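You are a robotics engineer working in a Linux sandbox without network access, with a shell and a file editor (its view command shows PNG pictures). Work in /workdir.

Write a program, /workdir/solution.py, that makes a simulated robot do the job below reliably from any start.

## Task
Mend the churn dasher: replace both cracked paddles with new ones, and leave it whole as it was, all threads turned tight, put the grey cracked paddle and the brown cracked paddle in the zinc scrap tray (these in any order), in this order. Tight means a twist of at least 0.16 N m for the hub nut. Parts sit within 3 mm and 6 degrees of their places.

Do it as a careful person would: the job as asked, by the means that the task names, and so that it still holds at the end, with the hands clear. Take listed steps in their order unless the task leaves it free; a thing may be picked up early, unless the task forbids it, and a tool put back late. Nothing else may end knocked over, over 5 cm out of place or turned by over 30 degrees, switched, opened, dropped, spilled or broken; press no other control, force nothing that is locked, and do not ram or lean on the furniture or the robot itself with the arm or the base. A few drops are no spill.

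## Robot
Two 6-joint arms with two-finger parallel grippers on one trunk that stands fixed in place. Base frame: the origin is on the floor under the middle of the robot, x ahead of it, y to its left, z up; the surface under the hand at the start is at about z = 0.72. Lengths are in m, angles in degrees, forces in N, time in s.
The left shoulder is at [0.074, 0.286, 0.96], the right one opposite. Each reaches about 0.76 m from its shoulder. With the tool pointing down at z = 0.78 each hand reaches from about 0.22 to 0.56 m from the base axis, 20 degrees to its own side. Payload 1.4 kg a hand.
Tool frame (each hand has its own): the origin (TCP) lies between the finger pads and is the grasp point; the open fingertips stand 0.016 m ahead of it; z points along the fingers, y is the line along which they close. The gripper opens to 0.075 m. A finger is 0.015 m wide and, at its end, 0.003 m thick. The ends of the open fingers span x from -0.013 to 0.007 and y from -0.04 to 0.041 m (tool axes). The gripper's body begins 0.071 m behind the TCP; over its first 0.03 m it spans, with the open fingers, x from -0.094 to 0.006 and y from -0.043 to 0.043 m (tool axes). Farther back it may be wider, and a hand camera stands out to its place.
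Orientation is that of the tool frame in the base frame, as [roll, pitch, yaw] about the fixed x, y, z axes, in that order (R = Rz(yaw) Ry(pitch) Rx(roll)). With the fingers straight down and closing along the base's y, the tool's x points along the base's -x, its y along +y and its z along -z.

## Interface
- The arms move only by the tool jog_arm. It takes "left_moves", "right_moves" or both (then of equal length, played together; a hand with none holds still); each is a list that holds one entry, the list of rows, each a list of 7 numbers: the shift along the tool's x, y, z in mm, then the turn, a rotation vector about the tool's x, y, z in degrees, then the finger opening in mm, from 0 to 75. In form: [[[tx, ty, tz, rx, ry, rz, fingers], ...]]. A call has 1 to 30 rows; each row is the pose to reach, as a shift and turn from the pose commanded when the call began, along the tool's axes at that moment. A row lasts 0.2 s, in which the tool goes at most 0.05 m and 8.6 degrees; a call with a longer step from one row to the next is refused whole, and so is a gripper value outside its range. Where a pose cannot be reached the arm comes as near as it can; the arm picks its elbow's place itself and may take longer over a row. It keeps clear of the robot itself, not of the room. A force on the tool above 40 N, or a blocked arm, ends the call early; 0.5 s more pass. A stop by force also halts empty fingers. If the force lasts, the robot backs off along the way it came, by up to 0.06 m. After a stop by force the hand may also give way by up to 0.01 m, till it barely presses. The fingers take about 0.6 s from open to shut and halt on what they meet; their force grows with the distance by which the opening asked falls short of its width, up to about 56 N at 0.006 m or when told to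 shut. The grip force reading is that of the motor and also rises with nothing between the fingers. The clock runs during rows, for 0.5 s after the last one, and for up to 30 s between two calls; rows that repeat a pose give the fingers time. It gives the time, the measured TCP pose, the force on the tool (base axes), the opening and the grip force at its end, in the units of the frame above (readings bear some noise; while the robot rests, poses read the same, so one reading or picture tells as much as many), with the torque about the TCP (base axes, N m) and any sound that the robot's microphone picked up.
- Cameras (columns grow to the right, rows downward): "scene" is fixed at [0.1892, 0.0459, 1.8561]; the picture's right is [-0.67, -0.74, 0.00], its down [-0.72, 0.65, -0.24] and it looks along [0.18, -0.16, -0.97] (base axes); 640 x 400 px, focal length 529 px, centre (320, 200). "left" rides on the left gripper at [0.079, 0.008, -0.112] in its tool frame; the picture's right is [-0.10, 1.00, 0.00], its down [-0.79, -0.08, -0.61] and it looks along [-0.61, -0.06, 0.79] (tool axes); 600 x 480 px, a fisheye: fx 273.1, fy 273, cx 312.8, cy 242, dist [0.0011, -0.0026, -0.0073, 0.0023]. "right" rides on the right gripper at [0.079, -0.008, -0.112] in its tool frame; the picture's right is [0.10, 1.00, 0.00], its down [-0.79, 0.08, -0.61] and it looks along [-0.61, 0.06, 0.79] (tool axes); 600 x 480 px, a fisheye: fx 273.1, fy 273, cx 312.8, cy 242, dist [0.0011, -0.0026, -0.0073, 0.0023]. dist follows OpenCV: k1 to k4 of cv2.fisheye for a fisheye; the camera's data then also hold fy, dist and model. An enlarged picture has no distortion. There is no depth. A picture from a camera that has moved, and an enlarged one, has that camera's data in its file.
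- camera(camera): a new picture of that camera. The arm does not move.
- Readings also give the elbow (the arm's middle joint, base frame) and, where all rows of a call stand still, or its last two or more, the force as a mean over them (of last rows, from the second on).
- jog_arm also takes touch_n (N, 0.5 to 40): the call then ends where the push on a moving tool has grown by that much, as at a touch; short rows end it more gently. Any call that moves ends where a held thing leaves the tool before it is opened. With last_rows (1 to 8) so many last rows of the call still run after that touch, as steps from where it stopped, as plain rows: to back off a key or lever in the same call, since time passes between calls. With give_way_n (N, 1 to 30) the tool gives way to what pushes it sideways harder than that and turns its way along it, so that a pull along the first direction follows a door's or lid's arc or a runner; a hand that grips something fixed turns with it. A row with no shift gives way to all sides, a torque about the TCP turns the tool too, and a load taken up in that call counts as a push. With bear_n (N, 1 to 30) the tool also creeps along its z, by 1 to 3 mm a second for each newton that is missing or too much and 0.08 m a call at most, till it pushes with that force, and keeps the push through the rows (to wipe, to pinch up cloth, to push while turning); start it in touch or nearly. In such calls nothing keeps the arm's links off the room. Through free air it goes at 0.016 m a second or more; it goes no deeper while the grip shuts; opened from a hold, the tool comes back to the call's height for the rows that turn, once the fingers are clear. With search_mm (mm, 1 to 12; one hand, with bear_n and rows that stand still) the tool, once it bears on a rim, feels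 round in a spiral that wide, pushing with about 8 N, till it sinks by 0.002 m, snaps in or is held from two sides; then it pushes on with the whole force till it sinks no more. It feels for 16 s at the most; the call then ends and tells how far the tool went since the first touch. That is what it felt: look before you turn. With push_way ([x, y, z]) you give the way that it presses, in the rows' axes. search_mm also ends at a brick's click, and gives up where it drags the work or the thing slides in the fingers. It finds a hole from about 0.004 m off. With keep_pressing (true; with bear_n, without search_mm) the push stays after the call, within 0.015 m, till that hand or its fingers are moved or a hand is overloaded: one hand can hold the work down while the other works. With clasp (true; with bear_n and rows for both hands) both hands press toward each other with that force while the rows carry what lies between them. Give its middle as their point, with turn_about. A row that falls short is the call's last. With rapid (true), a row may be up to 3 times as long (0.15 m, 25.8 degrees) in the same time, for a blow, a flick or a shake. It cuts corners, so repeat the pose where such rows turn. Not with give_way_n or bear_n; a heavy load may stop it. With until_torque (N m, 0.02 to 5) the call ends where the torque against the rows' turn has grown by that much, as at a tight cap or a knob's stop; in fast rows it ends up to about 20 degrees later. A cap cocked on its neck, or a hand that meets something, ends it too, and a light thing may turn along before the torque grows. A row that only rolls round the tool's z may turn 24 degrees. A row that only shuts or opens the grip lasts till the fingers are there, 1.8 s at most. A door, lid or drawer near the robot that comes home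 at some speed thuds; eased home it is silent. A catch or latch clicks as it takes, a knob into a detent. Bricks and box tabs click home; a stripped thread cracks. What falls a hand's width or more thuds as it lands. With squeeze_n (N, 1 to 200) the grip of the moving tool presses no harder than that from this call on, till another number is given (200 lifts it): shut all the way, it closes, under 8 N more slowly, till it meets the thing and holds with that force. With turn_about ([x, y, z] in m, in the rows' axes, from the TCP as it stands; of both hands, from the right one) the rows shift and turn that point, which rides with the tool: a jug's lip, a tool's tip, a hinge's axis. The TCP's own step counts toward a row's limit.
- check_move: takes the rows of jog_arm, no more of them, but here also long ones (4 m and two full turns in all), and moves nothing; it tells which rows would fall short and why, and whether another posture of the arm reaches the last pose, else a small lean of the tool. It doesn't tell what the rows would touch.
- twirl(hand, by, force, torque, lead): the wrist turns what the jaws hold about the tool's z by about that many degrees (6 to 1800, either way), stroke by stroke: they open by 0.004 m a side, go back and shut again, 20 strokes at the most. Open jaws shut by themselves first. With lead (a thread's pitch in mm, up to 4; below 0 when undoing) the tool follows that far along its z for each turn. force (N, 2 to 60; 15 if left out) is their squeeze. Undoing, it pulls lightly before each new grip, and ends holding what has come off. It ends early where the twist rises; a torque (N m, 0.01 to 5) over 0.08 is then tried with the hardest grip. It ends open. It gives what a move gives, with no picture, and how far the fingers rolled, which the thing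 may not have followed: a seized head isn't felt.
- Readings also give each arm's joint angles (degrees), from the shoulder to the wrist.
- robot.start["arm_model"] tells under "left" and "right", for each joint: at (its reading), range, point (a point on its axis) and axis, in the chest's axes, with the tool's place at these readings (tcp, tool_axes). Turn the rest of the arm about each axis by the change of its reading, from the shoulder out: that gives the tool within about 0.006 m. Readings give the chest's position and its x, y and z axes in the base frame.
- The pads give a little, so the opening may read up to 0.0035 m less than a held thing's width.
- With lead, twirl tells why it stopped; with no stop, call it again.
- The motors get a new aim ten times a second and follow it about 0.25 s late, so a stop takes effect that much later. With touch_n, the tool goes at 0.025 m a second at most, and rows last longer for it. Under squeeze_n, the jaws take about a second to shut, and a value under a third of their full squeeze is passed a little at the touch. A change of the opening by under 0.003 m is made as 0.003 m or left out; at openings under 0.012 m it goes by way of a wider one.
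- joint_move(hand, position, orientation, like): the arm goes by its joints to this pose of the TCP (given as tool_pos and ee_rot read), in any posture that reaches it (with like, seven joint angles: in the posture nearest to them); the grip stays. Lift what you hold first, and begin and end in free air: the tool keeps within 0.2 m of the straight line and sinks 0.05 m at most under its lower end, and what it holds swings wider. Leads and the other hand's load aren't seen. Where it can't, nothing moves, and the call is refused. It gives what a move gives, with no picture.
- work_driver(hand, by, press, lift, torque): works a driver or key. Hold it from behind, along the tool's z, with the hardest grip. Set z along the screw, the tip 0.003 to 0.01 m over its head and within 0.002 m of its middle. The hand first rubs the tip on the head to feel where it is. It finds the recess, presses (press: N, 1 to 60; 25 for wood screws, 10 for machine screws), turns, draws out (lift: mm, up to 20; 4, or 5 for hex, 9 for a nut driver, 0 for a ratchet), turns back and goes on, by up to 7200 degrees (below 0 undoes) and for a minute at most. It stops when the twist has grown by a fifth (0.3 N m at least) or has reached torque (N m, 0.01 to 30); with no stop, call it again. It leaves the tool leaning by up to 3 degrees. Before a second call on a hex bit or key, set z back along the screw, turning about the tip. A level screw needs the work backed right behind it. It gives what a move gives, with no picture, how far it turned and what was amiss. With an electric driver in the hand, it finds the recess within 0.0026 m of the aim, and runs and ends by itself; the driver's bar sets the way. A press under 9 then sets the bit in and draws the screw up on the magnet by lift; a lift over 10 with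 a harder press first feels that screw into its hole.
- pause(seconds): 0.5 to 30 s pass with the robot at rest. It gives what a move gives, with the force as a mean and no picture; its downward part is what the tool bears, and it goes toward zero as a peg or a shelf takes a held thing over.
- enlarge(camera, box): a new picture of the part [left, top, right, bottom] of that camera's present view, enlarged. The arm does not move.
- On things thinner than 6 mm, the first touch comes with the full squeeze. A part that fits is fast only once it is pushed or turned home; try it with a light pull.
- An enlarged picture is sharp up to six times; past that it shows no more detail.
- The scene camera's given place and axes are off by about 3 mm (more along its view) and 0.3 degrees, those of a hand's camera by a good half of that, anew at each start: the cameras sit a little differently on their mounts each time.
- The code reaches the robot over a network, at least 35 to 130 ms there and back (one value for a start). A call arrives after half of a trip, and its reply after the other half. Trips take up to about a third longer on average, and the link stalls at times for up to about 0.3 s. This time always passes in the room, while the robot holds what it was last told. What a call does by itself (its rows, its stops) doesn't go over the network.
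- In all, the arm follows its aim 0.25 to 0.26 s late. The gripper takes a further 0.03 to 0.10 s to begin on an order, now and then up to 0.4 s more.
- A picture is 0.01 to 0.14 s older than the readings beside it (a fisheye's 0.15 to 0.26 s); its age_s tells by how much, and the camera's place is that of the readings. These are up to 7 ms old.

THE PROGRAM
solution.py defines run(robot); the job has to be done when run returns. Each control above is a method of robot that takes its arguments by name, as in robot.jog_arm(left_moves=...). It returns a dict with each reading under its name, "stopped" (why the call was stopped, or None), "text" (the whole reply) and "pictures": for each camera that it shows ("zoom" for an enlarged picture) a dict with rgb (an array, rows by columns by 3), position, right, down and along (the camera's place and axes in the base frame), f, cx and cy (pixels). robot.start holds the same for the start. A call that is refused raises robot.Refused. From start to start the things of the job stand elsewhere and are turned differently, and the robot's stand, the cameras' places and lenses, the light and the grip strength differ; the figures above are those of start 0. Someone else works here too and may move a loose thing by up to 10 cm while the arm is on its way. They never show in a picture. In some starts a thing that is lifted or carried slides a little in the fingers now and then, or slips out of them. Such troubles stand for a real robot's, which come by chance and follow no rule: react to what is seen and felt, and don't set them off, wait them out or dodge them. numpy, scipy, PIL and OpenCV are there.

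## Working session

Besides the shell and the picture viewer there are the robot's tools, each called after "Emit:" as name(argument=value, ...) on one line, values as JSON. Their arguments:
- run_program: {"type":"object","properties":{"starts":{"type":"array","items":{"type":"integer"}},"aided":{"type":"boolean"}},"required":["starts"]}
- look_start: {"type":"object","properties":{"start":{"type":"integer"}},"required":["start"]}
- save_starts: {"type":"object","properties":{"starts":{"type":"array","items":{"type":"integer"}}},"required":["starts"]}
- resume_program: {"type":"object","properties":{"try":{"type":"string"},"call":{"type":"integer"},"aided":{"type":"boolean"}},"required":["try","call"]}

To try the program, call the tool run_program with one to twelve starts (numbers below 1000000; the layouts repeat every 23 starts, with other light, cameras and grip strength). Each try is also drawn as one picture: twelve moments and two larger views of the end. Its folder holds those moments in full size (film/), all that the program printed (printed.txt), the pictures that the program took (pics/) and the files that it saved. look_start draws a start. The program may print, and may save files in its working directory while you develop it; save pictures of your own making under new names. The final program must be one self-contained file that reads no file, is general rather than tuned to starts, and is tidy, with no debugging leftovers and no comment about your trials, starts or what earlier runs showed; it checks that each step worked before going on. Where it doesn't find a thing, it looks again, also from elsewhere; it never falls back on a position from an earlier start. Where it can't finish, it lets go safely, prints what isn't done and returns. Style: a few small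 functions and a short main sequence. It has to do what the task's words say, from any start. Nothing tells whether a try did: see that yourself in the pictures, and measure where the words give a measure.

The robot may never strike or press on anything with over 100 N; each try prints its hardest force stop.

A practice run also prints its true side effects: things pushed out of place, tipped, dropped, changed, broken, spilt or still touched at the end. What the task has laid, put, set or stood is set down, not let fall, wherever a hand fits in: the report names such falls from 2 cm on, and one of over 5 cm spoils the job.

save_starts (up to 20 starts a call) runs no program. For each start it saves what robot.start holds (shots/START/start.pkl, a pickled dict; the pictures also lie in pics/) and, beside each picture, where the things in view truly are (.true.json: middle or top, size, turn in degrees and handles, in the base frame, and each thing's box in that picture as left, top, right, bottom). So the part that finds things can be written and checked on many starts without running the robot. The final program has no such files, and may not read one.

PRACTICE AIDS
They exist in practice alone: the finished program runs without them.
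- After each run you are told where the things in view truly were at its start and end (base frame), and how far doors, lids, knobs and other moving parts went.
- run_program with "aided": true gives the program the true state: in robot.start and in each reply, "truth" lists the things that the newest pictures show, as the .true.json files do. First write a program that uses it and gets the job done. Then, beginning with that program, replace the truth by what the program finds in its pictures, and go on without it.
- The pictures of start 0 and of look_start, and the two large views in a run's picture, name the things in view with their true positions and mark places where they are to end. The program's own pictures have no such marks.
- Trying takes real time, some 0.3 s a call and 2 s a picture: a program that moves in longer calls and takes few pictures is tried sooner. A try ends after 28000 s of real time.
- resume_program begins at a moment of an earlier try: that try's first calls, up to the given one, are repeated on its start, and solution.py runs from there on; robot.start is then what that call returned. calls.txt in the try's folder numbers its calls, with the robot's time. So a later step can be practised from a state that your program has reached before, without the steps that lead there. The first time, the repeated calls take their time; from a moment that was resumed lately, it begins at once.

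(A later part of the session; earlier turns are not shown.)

```bash
cd /workdir/dev; ls; wc -l p*.py; cat build.sh; cat p1_geo.py
```

```text
ba.py
build.sh
cal.pkl
ck.py
dbg.py
dev.txt
e1.py
e2.py
e3.py
e4.py
e5.py
e6.py
e7.py
embed.py
items.pkl
items2.pkl
kin.py
ld.py
lib0.py
mock.py
mont.py
o1.txt
o2.txt
old
p1_geo.py
p2_vis.py
p3_arm.py
p4_job.py
p5_do.py
rec.py
rp.py
t1.py
t10.py
t11.py
t12.py
t13.py
t14.py
t15.py
t16.py
t17.py
t18.py
t19.py
t2.py
t20.py
t21.py
t3.py
t4.py
t5.py
t6.py
t7.py
t8.py
t9.py
vis0.py
x0.py
x1.py
  250 p1_geo.py
  149 p2_vis.py
  206 p3_arm.py
  208 p4_job.py
  395 p5_do.py
 1208 total
#!/bin/sh
cd /workdir/dev; cat p1_geo.py p2_vis.py p3_arm.py p4_job.py p5_do.py "$@" > ../solution.py; python3 -m py_compile ../solution.py && echo built
"""Mends the churn dasher, then lays the cracked paddles in the scrap tray.

Things are found by fitting their edges to the pictures, and each look through a
hand's camera also refines that arm's calibration. A part that no single grasp can
take to its goal is set down on the table on the way and grasped anew.
Lengths are in m, angles in degrees, and a pose is a 4 x 4 matrix.
"""
from collections import namedtuple
from itertools import product

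import cv2
import numpy as np
from numpy.linalg import inv, norm, solve
from scipy.spatial import ConvexHull
from scipy.spatial.transform import Rotation

TABLE = 0.72
HUB_TOP, STUD_TOP = 0.1343, 0.150
NUT_HEIGHT, NUT_FLANGE, NUT_PITCH, THREAD = 0.024, 0.0065, 0.00125, 0.008
UP = np.array([0.0, 0.0, 1.0])


class Trouble(Exception):
    """A step did not work."""


# ---------------------------------------------------------------- poses

def shift(x=0.0, y=0.0, z=0.0):
    point = np.stack(np.broadcast_arrays(x, y, z), -1)
    pose = np.zeros(point.shape[:-1] + (4, 4)) + np.eye(4)
    pose[..., :3, 3] = point
    return pose


def turn(axis, degrees):
    i, j = {"x": (1, 2), "y": (2, 0), "z": (0, 1)}[axis]
    cos, sin = np.cos(np.radians(degrees)), np.sin(np.radians(degrees))
    pose = np.zeros(np.shape(degrees) + (4, 4)) + np.eye(4)
    pose[..., i, i], pose[..., i, j], pose[..., j, i], pose[..., j, j] = cos, -sin, sin, cos
    return pose


def to_pose(vector):
    """The pose for a shift and a rotation vector (radians)."""
    pose = np.eye(4)
    pose[:3, :3], pose[:3, 3] = cv2.Rodrigues(np.array(vector[3:], float))[0], vector[:3]
    return pose


def to_vector(pose):
    return np.concatenate([pose[..., :3, 3], Rotation.from_matrix(pose[..., :3, :3]).as_rotvec()], -1)


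def moved(pose, points):
    return points @ np.swapaxes(pose[..., :3, :3], -1, -2) + pose[..., None, :3, 3]


def apart(a, b):
    """The distance and the angle between two poses."""
    gap = inv(a) @ b
    cos = (np.trace(gap, axis1=-2, axis2=-1) - 2) / 2
    return norm(gap[..., :3, 3], axis=-1), np.degrees(np.arccos(cos.clip(-1, 1)))


def alike(a, b, distance, angle):
    gaps = apart(a, b)
    return (gaps[0] < distance) & (gaps[1] < angle)


def spread(shifts, degrees):
    """A pose's covariance from its deviations along and about each axis."""
    return np.diag(np.r_[np.ones(3) * shifts, np.ones(3) * np.radians(degrees)] ** 2)


def adjoint(pose):
    """Takes a small motion given in the frame `pose` to the parent frame."""
    axes = pose[:3, :3]
    return np.block([[axes, np.cross(pose[:3, 3], axes.T).T], [np.zeros((3, 3)), axes]])


def seen_from(frame, covariance):
    return adjoint(frame) @ covariance @ adjoint(frame).T


def grid(xs, ys, yaws, stances=(np.eye(4),)):
    """Each stance at each place and heading."""
    x, y, yaw = np.meshgrid(xs, ys, yaws)
    return ((shift(x, y) @ turn("z", yaw)).reshape(-1, 1, 4, 4) @ stances).reshape(-1, 4, 4)


def hand_pose(point, yaw, lean):
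    """Fingers down, camera toward `yaw`, the wrist leaning to the camera's side."""
    return shift(*point) @ turn("z", yaw) @ turn("x", 180) @ turn("y", -lean)


# ---------------------------------------------------------------- shapes

# marks: rows of a point on an edge, the edge's direction and its two faces' normals
# smooth: marks that show only on the outline; solids: convex bodies that hide marks
Shape = namedtuple("Shape", "marks smooth solids")


def solid(corners):
    planes = np.unique(ConvexHull(corners).equations.round(6), axis=0)
    return Shape(np.zeros((0, 4, 3)), np.zeros(0, bool), [planes])


def block(outline, bottom, top):
    return solid([(x, y, z) for x, y in outline[::1 + len(outline) // 20] for z in (bottom, top)])


def edges(outline, bottom, top, which="top bottom sides", round_=False, pace=0.004):
    """Marks along the edges of an upright prism."""
    outline = np.c_[outline, np.zeros(len(outline))]
    sides = np.roll(outline, -1, 0) - outline
    normals = np.cross(sides, UP) / norm(sides, axis=1)[:, None]
    marks, smooth = [], []
    for k, (corner, side, normal) in enumerate(zip(outline, sides, normals)):
        lines = {"top": (corner + top * UP, side, UP),
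                 "bottom": (corner + bottom * UP, side, -UP),
                 "sides": (corner + bottom * UP, (top - bottom) * UP, normals[k - 1])}
        for name in which.split():
            start, line, other = lines[name]
            count = max(1, round(norm(line) / min(pace, pace if round_ else norm(line) / 5)))
            marks += [(start + line * (i + 1) / (count + 1), line / norm(line), normal, other)
                      for i in range(count)]
            smooth += [round_ and name == "sides"] * count
    return Shape(np.array(marks), np.array(smooth), [])


def prism(outline, bottom, top, *args, **options):
    return join(edges(outline, bottom, top, *args, **options), block(outline, bottom, top))


def ring(radius, count=12):
    """The edge of a hole in a face that looks up."""
    points = np.c_[circle(1, count), np.zeros(count)]
    marks = [(radius * point, np.cross(UP, point), UP, UP) for point in points]
    return Shape(np.array(marks), np.zeros(count, bool), [])


def circle(radius, count):
    angles = np.arange(count) * 2 * np.pi / count
    return radius * np.c_[np.cos(angles), np.sin(angles)]


def strip(x0, x1, width):
    return [(x0, -width / 2), (x1, -width / 2), (x1, width / 2), (x0, width / 2)]


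def mirrored(half):
    return [(x, -y) for x, y in half] + half[::-1]


def rounded(length, width, radius):
    centres = np.array(strip(radius - length / 2, length / 2 - radius, width - 2 * radius))
    arc = circle(radius, 12)
    return [centres[k] + arc[(6 + 3 * k + i) % 12] for k in range(4) for i in range(4)]


def put(pose, shape):
    marks = shape.marks @ pose[:3, :3].T
    marks[:, 0] += pose[:3, 3]
    return Shape(marks, shape.smooth, [planes @ inv(pose) for planes in shape.solids])


def join(*shapes):
    return Shape(np.concatenate([shape.marks for shape in shapes]),
                 np.concatenate([shape.smooth for shape in shapes]),
                 [planes for shape in shapes for planes in shape.solids])


def blank(shape):
    """The shape as something that only hides other things."""
    return Shape(shape.marks[:0], shape.smooth[:0], shape.solids)


# ---------------------------------------------------------------- the things of the job

# boxes: poses and half sizes of what a hand must keep clear of
# stances: how it rests on the table; twins: turns that leave it looking the same
Kind = namedtuple("Kind", "shape boxes stances twins grasps", defaults=[()])
Grasp = namedtuple("Grasp", "pose opening width cost")

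TONGUE = [(-0.0312, 0.0058), (-0.0267, 0.0058), (-0.0267, 0.003), (-0.0161, 0.003)]
BLADE = strip(-0.0161, 0.0325, 0.009)
SLOT = [(0.026, 0.005), (0.0202, 0.005), (0.0202, 0.0082), (0.012, 0.0082)]
BODY = [np.linalg.matrix_power([[0, -1], [1, 0]], k) @ corner
        for k in range(4) for corner in [(0.026, -0.026)] + mirrored(SLOT)]


def nut_grasp(lean):
    return hand_pose((0, 0, 0.019), 0, lean) @ shift(z=-0.007)


# A paddle's frame is at its middle, with its T-shaped tongue toward -x.
PADDLE = Kind(
    join(edges(mirrored(TONGUE + [(-0.0161, 0.0045), (0.0325, 0.0045)]), -0.045, 0.045, "top bottom"),
         prism(strip(-0.0325, -0.026, 0.015), -0.035, 0.035, "sides"),
         prism(BLADE, -0.045, 0.045, "sides"),
         block(strip(-0.0312, -0.0267, 0.0116), -0.045, 0.045),
         block(strip(-0.0267, -0.0161, 0.006), -0.045, 0.045),
         *[put(shift(0.0095, -side * 0.0045, z) @ turn("x", side * 90), ring(0.0078))
           for side in (-1, 1) for z in (-0.025, 0, 0.025)]),
    [(shift(), (0.0325, 0.0075, 0.045))],
    np.array([shift(z=0.045), *(shift(z=0.006) @ turn("x", [90, -90]) @ turn("z", [-3, 3]))]),
    turn("x", [0, 180]),
    [Grasp(hand_pose((0.004, 0, 0.031), yaw, lean), 36, 0.009, abs(lean - 20) / 80)
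     for yaw in (0, 180) for lean in (0, 10, 20, 30, 40)]
    + [Grasp(hand_pose((0, -0.006 * np.sign(yaw * lean), 0.012), yaw, lean) @ shift(z=-0.016),
             75, 0.065, 0.3) for yaw in (-90, 90) for lean in (-72, -62, 62, 72)])
NUT = Kind(
    join(prism(circle(0.027, 48), 0, NUT_FLANGE, round_=True),
         prism(circle(0.0157, 30), NUT_FLANGE, NUT_HEIGHT, round_=True),
         put(shift(z=NUT_HEIGHT), ring(0.0041)), put(turn("x", 180), ring(0.0041))),
    [(shift(z=NUT_HEIGHT / 2), (0.026, 0.026, NUT_HEIGHT / 2))],
    shift(z=[0]), turn("z", np.arange(0, 360, 15)),
    [Grasp(nut_grasp(lean), 60, 0.031, abs(lean - 18) / 40) for lean in (8, 18, 26)])
HUB = Kind(
    join(prism(rounded(0.109, 0.109, 0.004), 0, 0.018, round_=True, pace=0.008),
         prism(circle(0.0363, 40), 0.038, 0.044, "top", round_=True),
         prism(circle(0.004, 10), HUB_TOP, STUD_TOP, "sides", round_=True, pace=0.002),
         put(turn("z", 45), join(edges(BODY, 0, HUB_TOP, "top", round_=True, pace=0.002),
                                 prism(strip(-0.026, 0.026, 0.052), 0.044, HUB_TOP, "bottom sides")))),
    [(shift(z=0.01), (0.055, 0.055, 0.01)), (shift(z=0.075), (0.004, 0.004, 0.075)),
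     (turn("z", 45) @ shift(z=HUB_TOP / 2), (0.026, 0.026, HUB_TOP / 2))],
    shift(z=[0]), turn("z", [0, 90, 180, 270]))
REST = Kind(
    join(prism(strip(-0.0416, 0.0416, 0.128), 0, 0.011),
         *[put(shift(y=y + side), prism(strip(-0.0115, 0.0355, 0.0085), 0.011, 0.033, "top sides"))
           for y in (-0.03, 0.03) for side in (-0.0094, 0.0094)]),
    [(shift(z=0.006), (0.042, 0.065, 0.006)), (shift(0.012, 0, 0.017), (0.024, 0.044, 0.017))],
    shift(z=[0]), shift(z=[0]))
TRAY = Kind(
    join(edges(rounded(0.2, 0.15, 0.014), 0, 0.03, "top", round_=True, pace=0.006),
         edges(rounded(0.19, 0.14, 0.012), 0, 0.03, "bottom", round_=True, pace=0.006),
         block(rounded(0.186, 0.136, 0.012), 0, 0.004),
         *[put(wall, block(strip(-0.001, 0.001, length), 0, 0.029))
           for wall, length in [(shift(x), 0.13) for x in (-0.097, 0.097)]
           + [(shift(y=y) @ turn("z", 90), 0.18) for y in (-0.072, 0.072)]]),
    [(shift(z=0.002), (0.1, 0.075, 0.002))]
    + [(shift(x, 0, 0.015), (0.003, 0.075, 0.015)) for x in (-0.097, 0.097)]
    + [(shift(0, y, 0.015), (0.1, 0.003, 0.015)) for y in (-0.072, 0.072)],
    shift(z=[0]), turn("z", [0, 180]))

HUB_SLOTS = turn("z", [45, 135, 225, 315]) @ shift(0.0453, 0, 0.089)
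REST_SLOTS = shift(-0.0005, [-0.03, 0.03], 0.0565)
NUT_SEAT = shift(z=HUB_TOP)
TRAY_FLOOR = shift(z=0.004)
```

```bash
cd /workdir/dev; cat p2_vis.py
```

```text
# ---------------------------------------------------------------- pictures

Fit = namedtuple("Fit", "pose score covariance")


def picture_pose(picture):
    pose = shift(*picture["position"])
    axes = np.c_[picture["right"], picture["down"], picture["along"]]
    pose[:3, :3] = Rotation.from_matrix(axes).as_matrix()
    return pose


def enlarged(robot, camera, pixels):
    """An enlarged picture of the part of a camera's view that holds these pixels."""
    size = robot.start["pictures"][camera]["rgb"].shape[1::-1]
    middle, half = (pixels.min(0) + pixels.max(0)) / 2, np.ptp(pixels, axis=0).max() / 2 + 12
    low = np.clip(middle - half, 0, np.subtract(size, 60))
    box = [int(v) for v in np.r_[low, np.clip(middle + half, low + 60, size)]]
    return robot.enlarge(camera=camera, box=box)["pictures"]["zoom"]


def in_sight(shape, eye):
    """The marks of a shape that can be seen from `eye`, given in the shape's frame."""
    points = shape.marks[:, 0]
    facing = np.einsum("nkd,nd->nk", shape.marks[:, 2:], eye - points) > 0
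    shown = np.where(shape.smooth, facing[:, 0] != facing[:, 1], facing.any(1))
    planes = np.concatenate(shape.solids)
    firsts = np.cumsum([0] + [len(s) for s in shape.solids[:-1]])
    near = points[shown] @ planes[:, :3].T + planes[:, 3] + 2e-4
    fall = near - (planes[:, :3] @ eye + planes[:, 3] + 2e-4)
    crossing = near / np.where(np.abs(fall) < 1e-12, -1e-12, fall)
    enters = np.maximum.reduceat(np.where(fall > 1e-12, crossing, 0), firsts, axis=1)
    leaves = np.minimum.reduceat(np.where(fall > 1e-12, 1, crossing), firsts, axis=1)
    return shape.marks[shown][(enters.clip(0) >= leaves.clip(None, 1)).all(1)]


class View:
    """A picture without distortion, its camera's pose and what hides things in it."""

    def __init__(self, picture, pose, cover=None):
        self.rgb, self.pose, self.cover = picture["rgb"], pose, cover
        self.focal, self.centre = picture["f"], np.array([picture["cx"], picture["cy"]]) - 0.5
        self.size = np.array(self.rgb.shape[1::-1])
        self.image = cv2.GaussianBlur(np.log(self.rgb.astype(np.float32) + 12), (0, 0), 0.8)
        self.maps = {}

    def pixels(self, points):
        return points[:, :2] / points[:, 2:].clip(0.01) * self.focal + self.centre

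    def marks(self, shape, pose):
        if self.cover:
            shape = join(shape, put(inv(pose), self.cover))
        return in_sight(shape, (inv(pose) @ self.pose)[:3, 3])

    def project(self, marks, pose, border=4):
        """The marks in the camera's frame, their pixels and the edges' normals there."""
        seen = inv(self.pose) @ pose
        points = moved(seen, marks[:, 0])
        pixels = self.pixels(points)
        along = self.pixels(points + 1e-3 * marks[:, 1] @ seen[:3, :3].T) - pixels
        length = norm(along, axis=1) + 1e-9
        keep = ((pixels > border) & (pixels < self.size - 1 - border)).all(1)
        keep &= (points[:, 2] > 0.02) & (length * points[:, 2] > 2.5e-4 * self.focal)
        return points[keep], pixels[keep], (along[:, ::-1] * (1, -1) / length[:, None])[keep]

    def edges(self, pixels, normals, reach):
        """How far along each normal the picture's edge lies, and how clear it is."""
        step = max(1.0, reach / 3)
        count = int(3 * reach / step) + 4
        across = np.arange(-count, count + 1) * step
        along = normals[:, ::-1] * (1, -1)
        grid = (pixels[:, None, None] + normals[:, None, None] * across[:, None, None]
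                + along[:, None, None] * np.arange(-3, 4)[:, None]).astype(np.float32)
        colours = cv2.remap(self.image, grid.reshape(len(pixels), -1, 2), None, cv2.INTER_LINEAR,
                            borderMode=cv2.BORDER_REPLICATE).reshape(*grid.shape[:3], 3).mean(2)
        change = norm(colours[:, 2:] - colours[:, :-2], axis=2)
        before, here, after = change[:, :-2], change[:, 1:-1], change[:, 2:]
        peak = (here >= before) & (here > after)
        bend = np.where(peak, before - 2 * here + after, -1)
        offsets = across[2:-2] + step * 0.5 * (before - after) / bend
        grain = 0.04 + 1.5 * np.percentile(change, 30, axis=1)[:, None]
        weights = peak * here ** 2 / (here ** 2 + grain ** 2) * np.exp(-0.5 * (offsets / reach) ** 2)
        total = weights.sum(1)
        return (weights * offsets).sum(1) / (total + 1e-9), total / (total + 0.3), weights.max(1)

    def fit(self, shape, pose, prior, reaches=(8, 6, 4, 3, 2, 2, 1.5, 1.2, 1, 1)):
        """Draws the shape's pose onto the picture's edges; `prior` is its covariance."""
        start, stiffness = inv(pose), inv(prior)
        for k, reach in enumerate(reaches):
            if k % 4 == 0:
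                marks = self.marks(shape, pose)
            points, pixels, normals = self.project(marks, pose)
            if len(points) < 20:
                return Fit(pose, 0.0, prior)
            offsets, weights, clear = self.edges(pixels, normals, reach)
            slope = np.c_[normals, -(normals * points[:, :2]).sum(1) / points[:, 2]]
            slope *= self.focal / points[:, 2:]
            jacobian = np.c_[slope, np.cross(points, slope)] @ adjoint(inv(self.pose) @ pose)
            weighted = jacobian.T * weights / (5 * reach ** 2)
            information = weighted @ jacobian + stiffness
            pull = weighted @ offsets - stiffness @ to_vector(start @ pose)
            pose = pose @ to_pose(solve(information, pull))
        return Fit(pose, clear.sum() / (len(clear) + 10), inv(information))

    def edge_maps(self, cell):
        """Coarse maps of edge strength for twelve directions."""
        if cell not in self.maps:
            smooth = cv2.GaussianBlur(self.image, (0, 0), 0.45 * cell)
            dx, dy = cv2.Scharr(smooth, -1, 1, 0) / 16, cv2.Scharr(smooth, -1, 0, 1) / 16
            xx, yy, xy = (dx * dx).sum(2), (dy * dy).sum(2), (dx * dy).sum(2)
            strength = np.sqrt(np.hypot(xx - yy, 2 * xy))
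            strength /= strength + 0.03 + cv2.blur(strength, (8 * cell, 8 * cell))
            angle = np.arctan2(2 * xy, xx - yy)
            maps = [cv2.GaussianBlur(strength * np.cos(angle - k * np.pi / 6).clip(0) ** 2,
                                     (0, 0), 0.6 * cell)[::cell, ::cell] for k in range(12)]
            self.maps[cell] = np.pad(maps - np.mean(maps, 0), ((0, 0), (60, 60), (60, 60)))
        return self.maps[cell]

    def slide(self, shape, pose, reach, cell):
        """Slides a thing over the table, within reach, to where its outline matches best."""
        points, pixels, normals = self.project(self.marks(shape, pose), pose, -10 * cell)
        if len(points) < 20:
            return -1.0, pose
        middle, maps = points.mean(0), self.edge_maps(cell)
        span = min(48, int(reach * self.focal / middle[2] / cell) + 1)
        windows = np.lib.stride_tricks.sliding_window_view(maps, (2 * span + 1,) * 2, (1, 2))
        way = np.round(np.arctan2(normals[:, 1], normals[:, 0]) * 12 / np.pi).astype(int) % 12
        left, top = (np.round(pixels / cell).astype(int) + 60 - span).T
        match = windows[way, top, left].sum(0) / (len(points) + 10)
        best = np.unravel_index(match.argmax(), match.shape)
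        offset = (np.array(best[::-1]) - span) * cell * middle[2] / self.focal
        old, new = np.array([middle, middle + (*offset, 0)]) @ self.pose[:3, :3].T
        return (match[best], shift(*new * old[2] / new[2] - old) @ pose) if new[2] < 0 else (-1.0, pose)

    def search(self, shape, poses, reach, keep):
        """The likeliest poses of a thing, each at the height of one of these and near it."""
        step = 1 + len(shape.marks) // 400
        shape = Shape(shape.marks[::step], shape.smooth[::step], shape.solids)
        distance = norm(poses[:, :3, 3].mean(0) - self.pose[:3, 3])
        cell = int(np.clip(0.0025 * self.focal / distance, 2, 6))
        for count in (4 * keep, keep):
            found, poses = [self.slide(shape, pose, reach, cell) for pose in poses], []
            for _, pose in sorted(found, key=lambda entry: -entry[0]):
                if len(poses) < count and not any(alike(pose, other, 0.006, 8) for other in poses):
                    poses.append(pose)
            reach = min(reach, 0.025)
        return poses
```

```bash
cd /workdir/dev; cat p3_arm.py
```

```text
# ---------------------------------------------------------------- arms

UPPER_ARM, FOREARM, WRIST, TOOL = 0.264, 0.2522, 0.0741, np.array([0.044, 0.0, 0.166])
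LIMITS = np.array([(-140, 140), (-88, 118), (14, 161), (-74, 102), (-88, 88), (-118, 118)])
# balls (x, y, z, radius) that stand for a finger, and for the rest of the hand
FINGER_BALLS = np.array([(x, thickness / 2, z, thickness / 2) for z, back, thickness in [
    (0.004, -0.008, 0.004), (-0.014, -0.02, 0.007), (-0.034, -0.04, 0.014), (-0.058, -0.075, 0.02)]
    for x in (0.005 - thickness / 2, back)])
HAND_BALLS = np.array(
    [(x, y, -0.076, 0.006) for x in (-0.09, -0.044, 0.002) for y in (-0.04, 0.04)]
    + [(-0.044, 0, -0.12, 0.055), (-0.044, 0, -0.175, 0.05), (-0.044, 0, -0.24, 0.055),
       (0.035, 0, -0.13, 0.018), (0.082, 0, -0.12, 0.03)])
FINGER = solid([(0.007, -0.0005, 0.017), (-0.003, -0.0005, 0.017), (0.007, 0.004, 0.017),
                (0.008, -0.0005, -0.07), (0.008, 0.02, -0.06), (-0.08, 0, -0.07), (-0.08, 0.012, -0.07)])
FRICTION = np.array([0.3, 0.75, 0.65, 0.45, 0.5, 0.5])
PLAY = spread(0.0007, 0.2)
BACK = shift(z=-0.05)
Sight = namedtuple("Sight", "anchor joints seen covariance")


def hand_balls(opening):
    finger = FINGER_BALLS + (0, opening / 2000, 0, 0)
    return np.r_[finger, finger * (1, -1, 1, 1), HAND_BALLS]


class Dropped(Trouble):
    """What a hand held has left it."""


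class Arm:
    """One arm. Its poses and joint angles are true ones: readings corrected by the calibration."""

    def __init__(self, robot, side, state):
        self.robot, self.side, self.state = robot, side, state
        self.sign = 1 if side == "left" else -1
        self.shoulder = np.array([0.06, 0.3 * self.sign, 0.96])
        self.lens = robot.start["pictures"][side]
        self.given_mount = inv(self.read()) @ picture_pose(self.lens)
        self.offsets, self.mount, self.sights = np.zeros(6), self.given_mount, []
        self.home = hand_pose((0.24, 0.5 * self.sign, 0.98), 180 + 30 * self.sign, 0)
        self.command, self.opening, self.holds, self.still = self.read(), 75, None, True

    def reading(self, name):
        return np.array(self.state[f"{self.side}_{name}"], float)

    def read(self):
        pose = shift(*self.reading("tool_pos"))
        pose[:3, :3] = Rotation.from_euler("xyz", self.reading("ee_rot"), degrees=True).as_matrix()
        return pose

    @property
    def joints(self):
        return self.inverse(self.read()) + self.offsets

    @property
    def pose(self):
        return self.forward(self.joints)

    def forward(self, joints):
        yaw, shoulder, elbow, wrist, side, roll = np.moveaxis(joints, -1, 0)
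        return (shift(*self.shoulder) @ turn("z", yaw) @ shift(0.02) @ turn("y", shoulder)
                @ shift(z=UPPER_ARM) @ turn("y", elbow) @ shift(z=FOREARM) @ turn("y", wrist)
                @ shift(z=WRIST) @ turn("x", side) @ turn("z", roll) @ shift(*TOOL))

    def inverse(self, pose):
        x, y, z = np.moveaxis(pose[..., :3, 3] - pose[..., :3, :3] @ TOOL - self.shoulder, -1, 0)
        yaw = np.arctan2(y, x)
        axes = turn("z", -np.degrees(yaw)) @ pose
        pitch = np.arctan2(axes[..., 0, 2], axes[..., 2, 2]) % (2 * np.pi)
        out, up = np.hypot(x, y) - 0.02 - WRIST * np.sin(pitch), z - WRIST * np.cos(pitch)
        cos = (out ** 2 + up ** 2 - UPPER_ARM ** 2 - FOREARM ** 2) / (2 * UPPER_ARM * FOREARM)
        elbow = np.arccos(cos.clip(-1, 1))
        shoulder = np.arctan2(out, up) - np.arctan2(FOREARM * np.sin(elbow), UPPER_ARM + FOREARM * cos)
        return np.degrees(np.stack([
            yaw, shoulder, elbow, pitch - shoulder - elbow, -np.arcsin(axes[..., 1, 2].clip(-1, 1)),
            np.arctan2(axes[..., 1, 0], axes[..., 1, 1])], -1))

    def margin(self, pose):
        """How far the joints stay from their limits; below 0 the pose is out of reach."""
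        low, high = LIMITS[:, 0] + self.offsets.clip(0), LIMITS[:, 1] + self.offsets.clip(None, 0)
        joints = self.inverse(pose)
        return np.minimum(joints - low, high - joints).min(-1)

    def jacobian(self, joints):
        """The tool's motion in its own frame for each joint's turn, in radians."""
        return to_vector(inv(self.forward(joints)) @ self.forward(joints + np.degrees(1e-4) * np.eye(6))).T / 1e-4

    def calibrate(self, anchor, seen, covariance):
        """Refits the joints' offsets and the camera's mount to all sights of things on the table."""
        self.sights.append(Sight(anchor, self.joints - self.offsets, seen, covariance))
        anchors = list(dict.fromkeys(id(sight.anchor) for sight in self.sights))
        deviations = np.r_[np.radians([1, 1.5, 1.5, 3, 3, 4]), [0.0015] * 3, np.radians([0.25] * 3),
                           [0.05, 0.05, 0.3] * len(anchors)]
        tip = np.zeros((3, len(deviations)))
        tip[:, :6] = self.jacobian(self.sights[0].joints)[:3] / 0.003
        stiffness, values = np.diag(deviations ** -2.0) + tip.T @ tip, np.zeros(len(deviations))
        for _ in range(3):
            information, pull = stiffness.copy(), -stiffness @ values
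            for sight in self.sights:
                joints = sight.joints + np.degrees(values[:6])
                in_tool = self.given_mount @ to_pose(values[6:12]) @ sight.seen
                first = 12 + 3 * anchors.index(id(sight.anchor))
                x, y, yaw = values[first:first + 3]
                slopes = np.zeros((6, len(values)))
                slopes[:, :6] = adjoint(inv(in_tool)) @ self.jacobian(joints)
                slopes[:, 6:12] = adjoint(inv(sight.seen))
                slopes[[0, 1, 5], range(first, first + 3)] = -1
                gap = inv(self.forward(joints) @ in_tool) @ sight.anchor @ to_pose((x, y, 0, 0, 0, yaw))
                weighted = slopes.T @ inv(sight.covariance + seen_from(inv(in_tool), PLAY))
                information, pull = information + weighted @ slopes, pull + weighted @ to_vector(gap)
            values = values + solve(information, pull)
        self.offsets, self.mount = np.degrees(values[:6]), self.given_mount @ to_pose(values[6:12])

    def view(self, points, cover):
        """An enlarged picture from the hand's camera that shows these points."""
        if not self.still:
            self.state.update(self.robot.pause(seconds=0.5))
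            self.still = True
        pose = self.pose @ self.mount
        rays = moved(inv(pose), points)
        off_axis = norm(rays[:, :2], axis=1)[:, None] + 1e-9
        angles = np.arctan2(off_axis, rays[:, 2:]).clip(0, 0.8)
        pixels = rays[:, :2] / off_axis * angles * self.lens["f"] + (self.lens["cx"], self.lens["cy"])
        picture = enlarged(self.robot, self.side, pixels)
        finger = put(shift(y=self.reading("opening") / 2), FINGER)
        fingers = join(finger, put(np.diag([1.0, -1, 1, 1]), finger))
        return View(picture, pose, join(put(self.pose, fingers), *cover))

    def play(self, aims, opening=None, **options):
        """Commands these poses, a row each; tells why the call stopped early, if it did."""
        if opening is not None:
            self.opening = opening
        for first in range(0, len(aims), 30):
            steps = to_vector(inv(self.command) @ aims[first:first + 30]) * np.repeat([1e3, 180 / np.pi], 3)
            rows = [step + [self.opening] for step in steps.tolist()]
            self.state.update(self.robot.jog_arm(**{f"{self.side}_moves": [rows]}, **options))
            stopped, self.still = self.state["stopped"], False
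            self.command = self.read() if stopped else aims[first + len(rows) - 1]
            if self.holds and self.reading("opening") < self.holds - 0.004:
                self.holds = None
                raise Dropped(f"a part slipped out of the {self.side} hand")
            if stopped:
                return stopped
        return None

    def follow(self, joints, opening=None, **options):
        """Runs through these joint angles, a row each, leading each joint by what its friction takes."""
        leads = [(self.inverse(self.command) - self.inverse(self.read())).clip(-1.5 * FRICTION, 1.5 * FRICTION)]
        low, high = np.minimum(leads[0], -FRICTION), np.maximum(leads[0], FRICTION)
        for step in np.diff(joints, axis=0, prepend=[self.joints]):
            leads.append((leads[-1] + 8 * step).clip(low, high))
        return self.play(self.forward(joints - self.offsets + leads[1:]), opening, **options)

    def push(self, pose, speed=0.06, **options):
        """Aims straight at a pose, whatever the hand bears against."""
        if self.margin(pose) < -2:
            raise Trouble(f"the {self.side} arm cannot reach {pose[:3, 3].round(3)}")
        start = self.pose
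        distance, angle = apart(start, pose)
        count = int(max(distance / (0.2 * speed), angle / 4)) + 1
        step = to_vector(inv(start) @ pose) / count
        return self.follow(self.inverse(np.array([start @ to_pose(step * (k + 1)) for k in range(count)])), **options)

    def move(self, pose, speed=0.06, within=0.002, tries=3):
        """Goes straight to a pose and makes up for what the soft joints leave."""
        for _ in range(tries):
            if self.push(pose, speed):
                raise Trouble(f"the {self.side} hand met something")
            if alike(self.pose, pose, within, 1000 * within):
                return

    def sweep(self, path, opening=None):
        """Runs along a finely sampled path of joint angles, easing in and out."""
        poses = self.forward(path)
        distances, angles = apart(poses[:-1], poses[1:])
        rows = np.maximum(np.maximum(distances / 0.04, angles / 13), abs(np.diff(path, axis=0)).max(1) / 15)
        along = np.r_[0, np.cumsum(rows + 1e-6)]
        parts = np.linspace(0, 1, int(1.3 * along[-1]) + 3)[1:]
        parts = (parts - 0.3 * np.sin(2 * np.pi * parts) / (2 * np.pi)) * along[-1]
        joints = np.transpose([np.interp(parts, along, column) for column in path.T])
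        if self.follow(joints, opening, rapid=True):
            raise Trouble(f"the {self.side} arm was stopped: {self.state['stopped']}")

    def back_off(self):
        """Draws the hand back along its fingers or, where that is out of reach, upward."""
        ways = [self.pose @ BACK, *shift(z=[0.04, 0.03, 0.02]) @ self.pose]
        self.push(next((way for way in ways if self.margin(way) > 0), ways[-1]), 0.1)

    def feel_round(self):
        """Presses down lightly and feels round in a spiral until what it holds sinks in."""
        self.play(self.command[None], bear_n=6, search_mm=5, push_way=(-self.pose[2, :3]).tolist())
        self.command, self.lag = self.read(), np.zeros(6)

    def fingers(self, opening):
        """Sets the fingers and gives the opening that they reach."""
        self.holds = None
        self.play(self.command[None], opening)
        return self.reading("opening")

    def go_home(self):
        angles = Rotation.from_matrix(self.home[:3, :3]).as_euler("xyz", degrees=True)
        self.state.update(self.robot.joint_move(
            hand=self.side, position=self.home[:3, 3].tolist(), orientation=angles.tolist()))
        self.command = self.read() if self.state["stopped"] else self.home
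```

```bash
cd /workdir/dev; cat p4_job.py
```

```text
# ---------------------------------------------------------------- the bench

SURE = 0.33


class Thing:
    """Something of a kind. Its place is relative to its base: another thing, a hand or None."""

    def __init__(self, name, kind, place=None, base=None):
        self.name, self.kind, self.place, self.base = name, kind, place, base
        self.anchor, self.grasp, self.lost = None, None, place is None

    @property
    def pose(self):
        return self.base.pose @ self.place if self.base else self.place

    def attach(self, base, pose):
        self.base, self.place, self.lost = base, inv(base.pose) @ pose if base else pose, False

    def balls(self, pose=np.eye(4), scale=1):
        """Points on its first box, as balls without a radius."""
        middle, half = self.kind.boxes[0]
        steps = np.linspace(-scale, scale, 5)
        points = np.array(list(product(steps, (-scale, scale), steps))) * half
        return np.c_[moved(pose @ middle, points), np.zeros(len(points))]


def level(kind, pose):
    """The nearest pose in which a thing of this kind rests on the table."""
    stance = kind.stances[np.argmax(kind.stances[:, 2, :3] @ pose[2, :3])]
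    axes = pose @ inv(stance)
    return shift(*pose[:2, 3], TABLE) @ turn("z", np.degrees(np.arctan2(axes[1, 0], axes[0, 0]))) @ stance


def upright(pose, shifts, degrees):
    """The covariance of a pose that is unsure by this much along and about the base's axes."""
    return seen_from(inv(pose) @ shift(*pose[:3, 3]), spread(shifts, degrees))


def extent(shape, pose, reach):
    """Points that span a shape and the table around it."""
    around = grid((-reach, reach), (-reach, reach), 0) @ pose
    return moved(around, shape.marks[::5, 0]).reshape(-1, 3)


def best(fits):
    return max(fits, key=lambda fit: fit.score)


class Bench:
    """What stands on the table, and how to see it and to move among it."""

    def __init__(self, robot):
        self.robot, state = robot, dict(robot.start)
        self.arms = [Arm(robot, side, state) for side in ("right", "left")]
        self.hub, self.rest = Thing("dasher", HUB), Thing("paddle rest", REST)
        self.tray, self.nut = Thing("scrap tray", TRAY), Thing("hub nut", NUT, NUT_SEAT, self.hub)
        self.fitted = [Thing("paddle", PADDLE, slot, self.hub) for slot in HUB_SLOTS]
        self.new = [Thing("new paddle", PADDLE, slot, self.rest) for slot in REST_SLOTS]
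        self.things = [self.hub, self.tray, self.rest, self.nut, *self.fitted, *self.new]
        self.cracked, self.slots = [], []

    def parts(self, base):
        return [thing for thing in self.things if thing.base is base and not thing.lost]

    def others(self, *skip):
        return [thing for thing in self.things if thing not in skip and thing.base not in skip
                and not thing.lost and not getattr(thing.base, "lost", False)]

    def shape(self, thing):
        return join(thing.kind.shape, *[put(part.place, part.kind.shape) for part in self.parts(thing)])

    def cover(self, thing):
        return [put(other.pose, blank(other.kind.shape)) for other in self.others(thing)]

    def clearance(self, poses, balls, obstacles, table=True):
        """How far these balls stay from the obstacles and the robot's stand, for each pose."""
        points = moved(poses, balls[:, :3]).astype(np.float32)
        gaps = np.minimum(points[..., 2] - TABLE if table else 1, points[..., 0] - 0.13)
        for thing in obstacles:
            for pose, half in thing.kind.boxes:
                local = abs(moved(inv(thing.pose @ pose).astype(np.float32), points))
                outside = np.maximum(local[..., 0] - half[0], local[..., 1] - half[1])
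                gaps = np.minimum(gaps, np.maximum(outside, local[..., 2] - half[2]))
        return (gaps - balls[:, 3]).min(-1)

    def balls(self, arm, opening):
        return np.concatenate([hand_balls(opening)] + [part.balls(part.place) for part in self.parts(arm)])

    def withdraw(self, arms):
        for arm in arms:
            if not alike(arm.pose, arm.home, 0.04, 20):
                self.swing(arm, arm.home)

    def swing(self, arm, pose, opening=None):
        """Takes a hand to a pose on the lowest arc that keeps clear."""
        balls = self.balls(arm, max(opening or 0, 1000 * arm.reading("opening")))
        start, goal = arm.inverse(arm.command) + arm.offsets, arm.inverse(pose)
        parts = np.linspace(0, 1, 60)[:, None]
        lifts = np.arange(0, 45, 4)[:, None, None] * np.eye(6)[1]
        paths = start + (goal - start) * parts ** 2 * (3 - 2 * parts) - lifts * (1 - (2 * parts - 1) ** 4)
        gaps = self.clearance(arm.forward(paths), balls, self.others(arm))
        costs = ((1 - gaps / 0.035).clip(0) ** 3).sum(1) + 0.1 * np.arange(len(paths))
        arm.sweep(paths[costs.argmin()], opening)

    def travel(self, arm, pose, opening=None):
        """Takes a hand to a pose, with the other arm out of the way."""
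        if arm.margin(pose) < 0:
            raise Trouble(f"the {arm.side} arm cannot reach {pose[:3, 3].round(3)}")
        self.withdraw(other for other in self.arms if other is not arm)
        self.swing(arm, pose, opening)

    def overlook(self, arm, point, side=0):
        """Brings a hand's camera over a point, turned by `side` from the arm's own direction."""
        x, y = arm.shoulder[:2] - point[:2]
        for back, lean in product((0, 0.05, 0.1, 0.2), (15, 25, 35, 50, 0)):
            pose = hand_pose(point, np.degrees(np.arctan2(y, x)) + side, lean) @ shift(z=-back)
            if arm.margin(pose) > 7 and self.clearance(pose, self.balls(arm, 75), self.others(arm)) > 0.025:
                return self.travel(arm, pose, None if arm.holds else 75)
        raise Trouble(f"the {arm.side} hand cannot get a view of {point.round(3)}")

    def look(self, arm, thing, reach=0.02, turns=(-8, 0, 8)):
        """Finds a thing near where it is thought to be; gives the view, or None if it is not there."""
        shape, pose, middle = self.shape(thing), thing.pose, shift(*thing.pose[:3, 3])
        view = arm.view(extent(shape, pose, reach), self.cover(thing))
        prior = seen_from(inv(pose) @ arm.pose, spread(0.0015, 0.7) if arm.sights else spread(0.004, 3.5))
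        prior += upright(pose, (0.004, 0.004, 0.0005), (0.5, 0.5, 4))
        starts = [pose] + view.search(shape, middle @ turn("z", turns) @ inv(middle) @ pose, reach, 4)
        fit = best(view.fit(shape, start, prior) for start in starts)
        if fit.score < SURE:
            return None
        seen = inv(view.pose) @ fit.pose
        if thing in (self.hub, self.rest) and fit.score > SURE + 0.1:
            if thing.anchor is None or len(arm.sights) > 2 and not alike(pose, fit.pose, 0.01, 5):
                thing.anchor = level(thing.kind, fit.pose)
            arm.calibrate(thing.anchor, seen, fit.covariance)
        view.pose = arm.pose @ arm.mount
        if thing.base is not self.hub:
            thing.attach(thing.base, view.pose @ seen)
        return view

    def gauge(self, arm, part, seat):
        """Measures how far a part stands above its seat on the hub."""
        shape, pose, heights = part.kind.shape, self.hub.pose @ seat, (0, 0.004, 0.008, 0.013, 0.02)
        view = arm.view(np.r_[extent(shape, pose, 0), extent(shape, shift(z=0.02) @ pose, 0)], self.cover(part))
        fit = best(view.fit(shape, start, spread((0.0007, 0.0007, 0.003), 1), (12, 8, 6, 4, 3, 2, 2, 1.5))
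                   for start in pose @ shift(z=heights))
        if fit.score < 0.25:
            part.lost = True
            raise Trouble(f"the {part.name} is not on the dasher")
        height = (inv(pose) @ fit.pose)[2, 3]
        part.base, part.place = self.hub, shift(z=max(height, 0)) @ seat
        return height

    def inspect(self, arm, part):
        """Measures how a held part lies between the fingers."""
        shape, hand = part.kind.shape, arm.pose
        view = arm.view(extent(shape, part.pose, 0), [])
        prior = seen_from(inv(part.place), spread((0.003, 0.0007, 0.003), (1, 4, 1)))
        slides = [shift(z=-drop) @ hand @ turn("y", angle) @ part.place
                  for drop in (0, 0.005, 0.01) for angle in (0, -7, 7)]
        fits = [view.fit(shape, pose, prior, (16, 12, 8, 6, 4, 3, 2, 2, 1.5, 1.5)) for pose in slides]
        fit = best(fits) if best(fits).score > fits[0].score + 0.01 else fits[0]
        if fit.score > 0.2:
            part.attach(arm, fit.pose)

    def from_above(self, points, cover):
        """An enlarged picture from the scene camera that shows these points."""
        lens = self.robot.start["pictures"]["scene"]
        rays = moved(inv(picture_pose(lens)), points)
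        picture = enlarged(self.robot, "scene", rays[:, :2] / rays[:, 2:] * lens["f"] + (lens["cx"], lens["cy"]))
        return View(picture, picture_pose(picture), join(FINGER, *cover))

    def outlooks(self, thing):
        """Ever more ways to view the table, with the places in each where a lost thing may be."""
        if not thing.kind.grasps:
            self.withdraw(self.arms)
            yield self.from_above, np.arange(0.25, 0.75, 0.11), np.arange(-0.55, 0.6, 0.11)
        last = thing.pose[:2, 3] if thing.place is not None else np.array([0.45, 0.0])
        spots = sorted(product((0.32, 0.52), (-0.4, -0.2, 0, 0.2, 0.4)), key=lambda spot: norm(spot - last))
        for (x, y), side in [(last, 0), (last, 50), (last, -50)] + [(spot, 0) for spot in spots]:
            arm = self.arms[int(y > 0)]
            self.overlook(arm, np.array([x, y, TABLE + 0.2]), side)
            yield arm.view, *np.add.outer((x, y), np.linspace(-0.16, 0.16, 5))

    def find(self, thing):
        """Searches the table for a thing, and checks the likeliest places in enlarged pictures."""
        kind, shape = thing.kind, self.shape(thing)
        yaws = np.arange(0, 360 / (1 + sum(kind.twins[1:, 2, 2] > 0)), 10)

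        def settle(view, starts):
            fits = [view.fit(shape, start, upright(start, (0.01, 0.01, 0.003), (1.5, 1.5, 8))) for start in starts]
            gaps = [self.clearance(fit.pose, thing.balls(scale=0.7), self.others(thing), False) for fit in fits]
            return sorted((fit for fit, gap in zip(fits, gaps) if gap > -0.004), key=lambda fit: -fit.score)

        for camera, xs, ys in self.outlooks(thing):
            places = shift(z=TABLE) @ grid(xs, ys, yaws, kind.stances)
            wide = camera(places[:, :3, 3], self.cover(thing))
            for guess in settle(wide, wide.search(shape, places, 0.55 * (xs[1] - xs[0]), 8))[:3]:
                close = camera(extent(shape, guess.pose, 0.02), self.cover(thing))
                turned = shift(z=TABLE) @ grid(*guess.pose[:2, 3], yaws, kind.stances)
                fits = settle(close, [guess.pose] + close.search(shape, turned, 0.025, 4))
                if fits and fits[0].score > SURE + 0.1:
                    thing.anchor = None
                    return thing.attach(None, level(kind, fits[0].pose))
        raise Trouble(f"the {thing.name} is nowhere to be seen")
```

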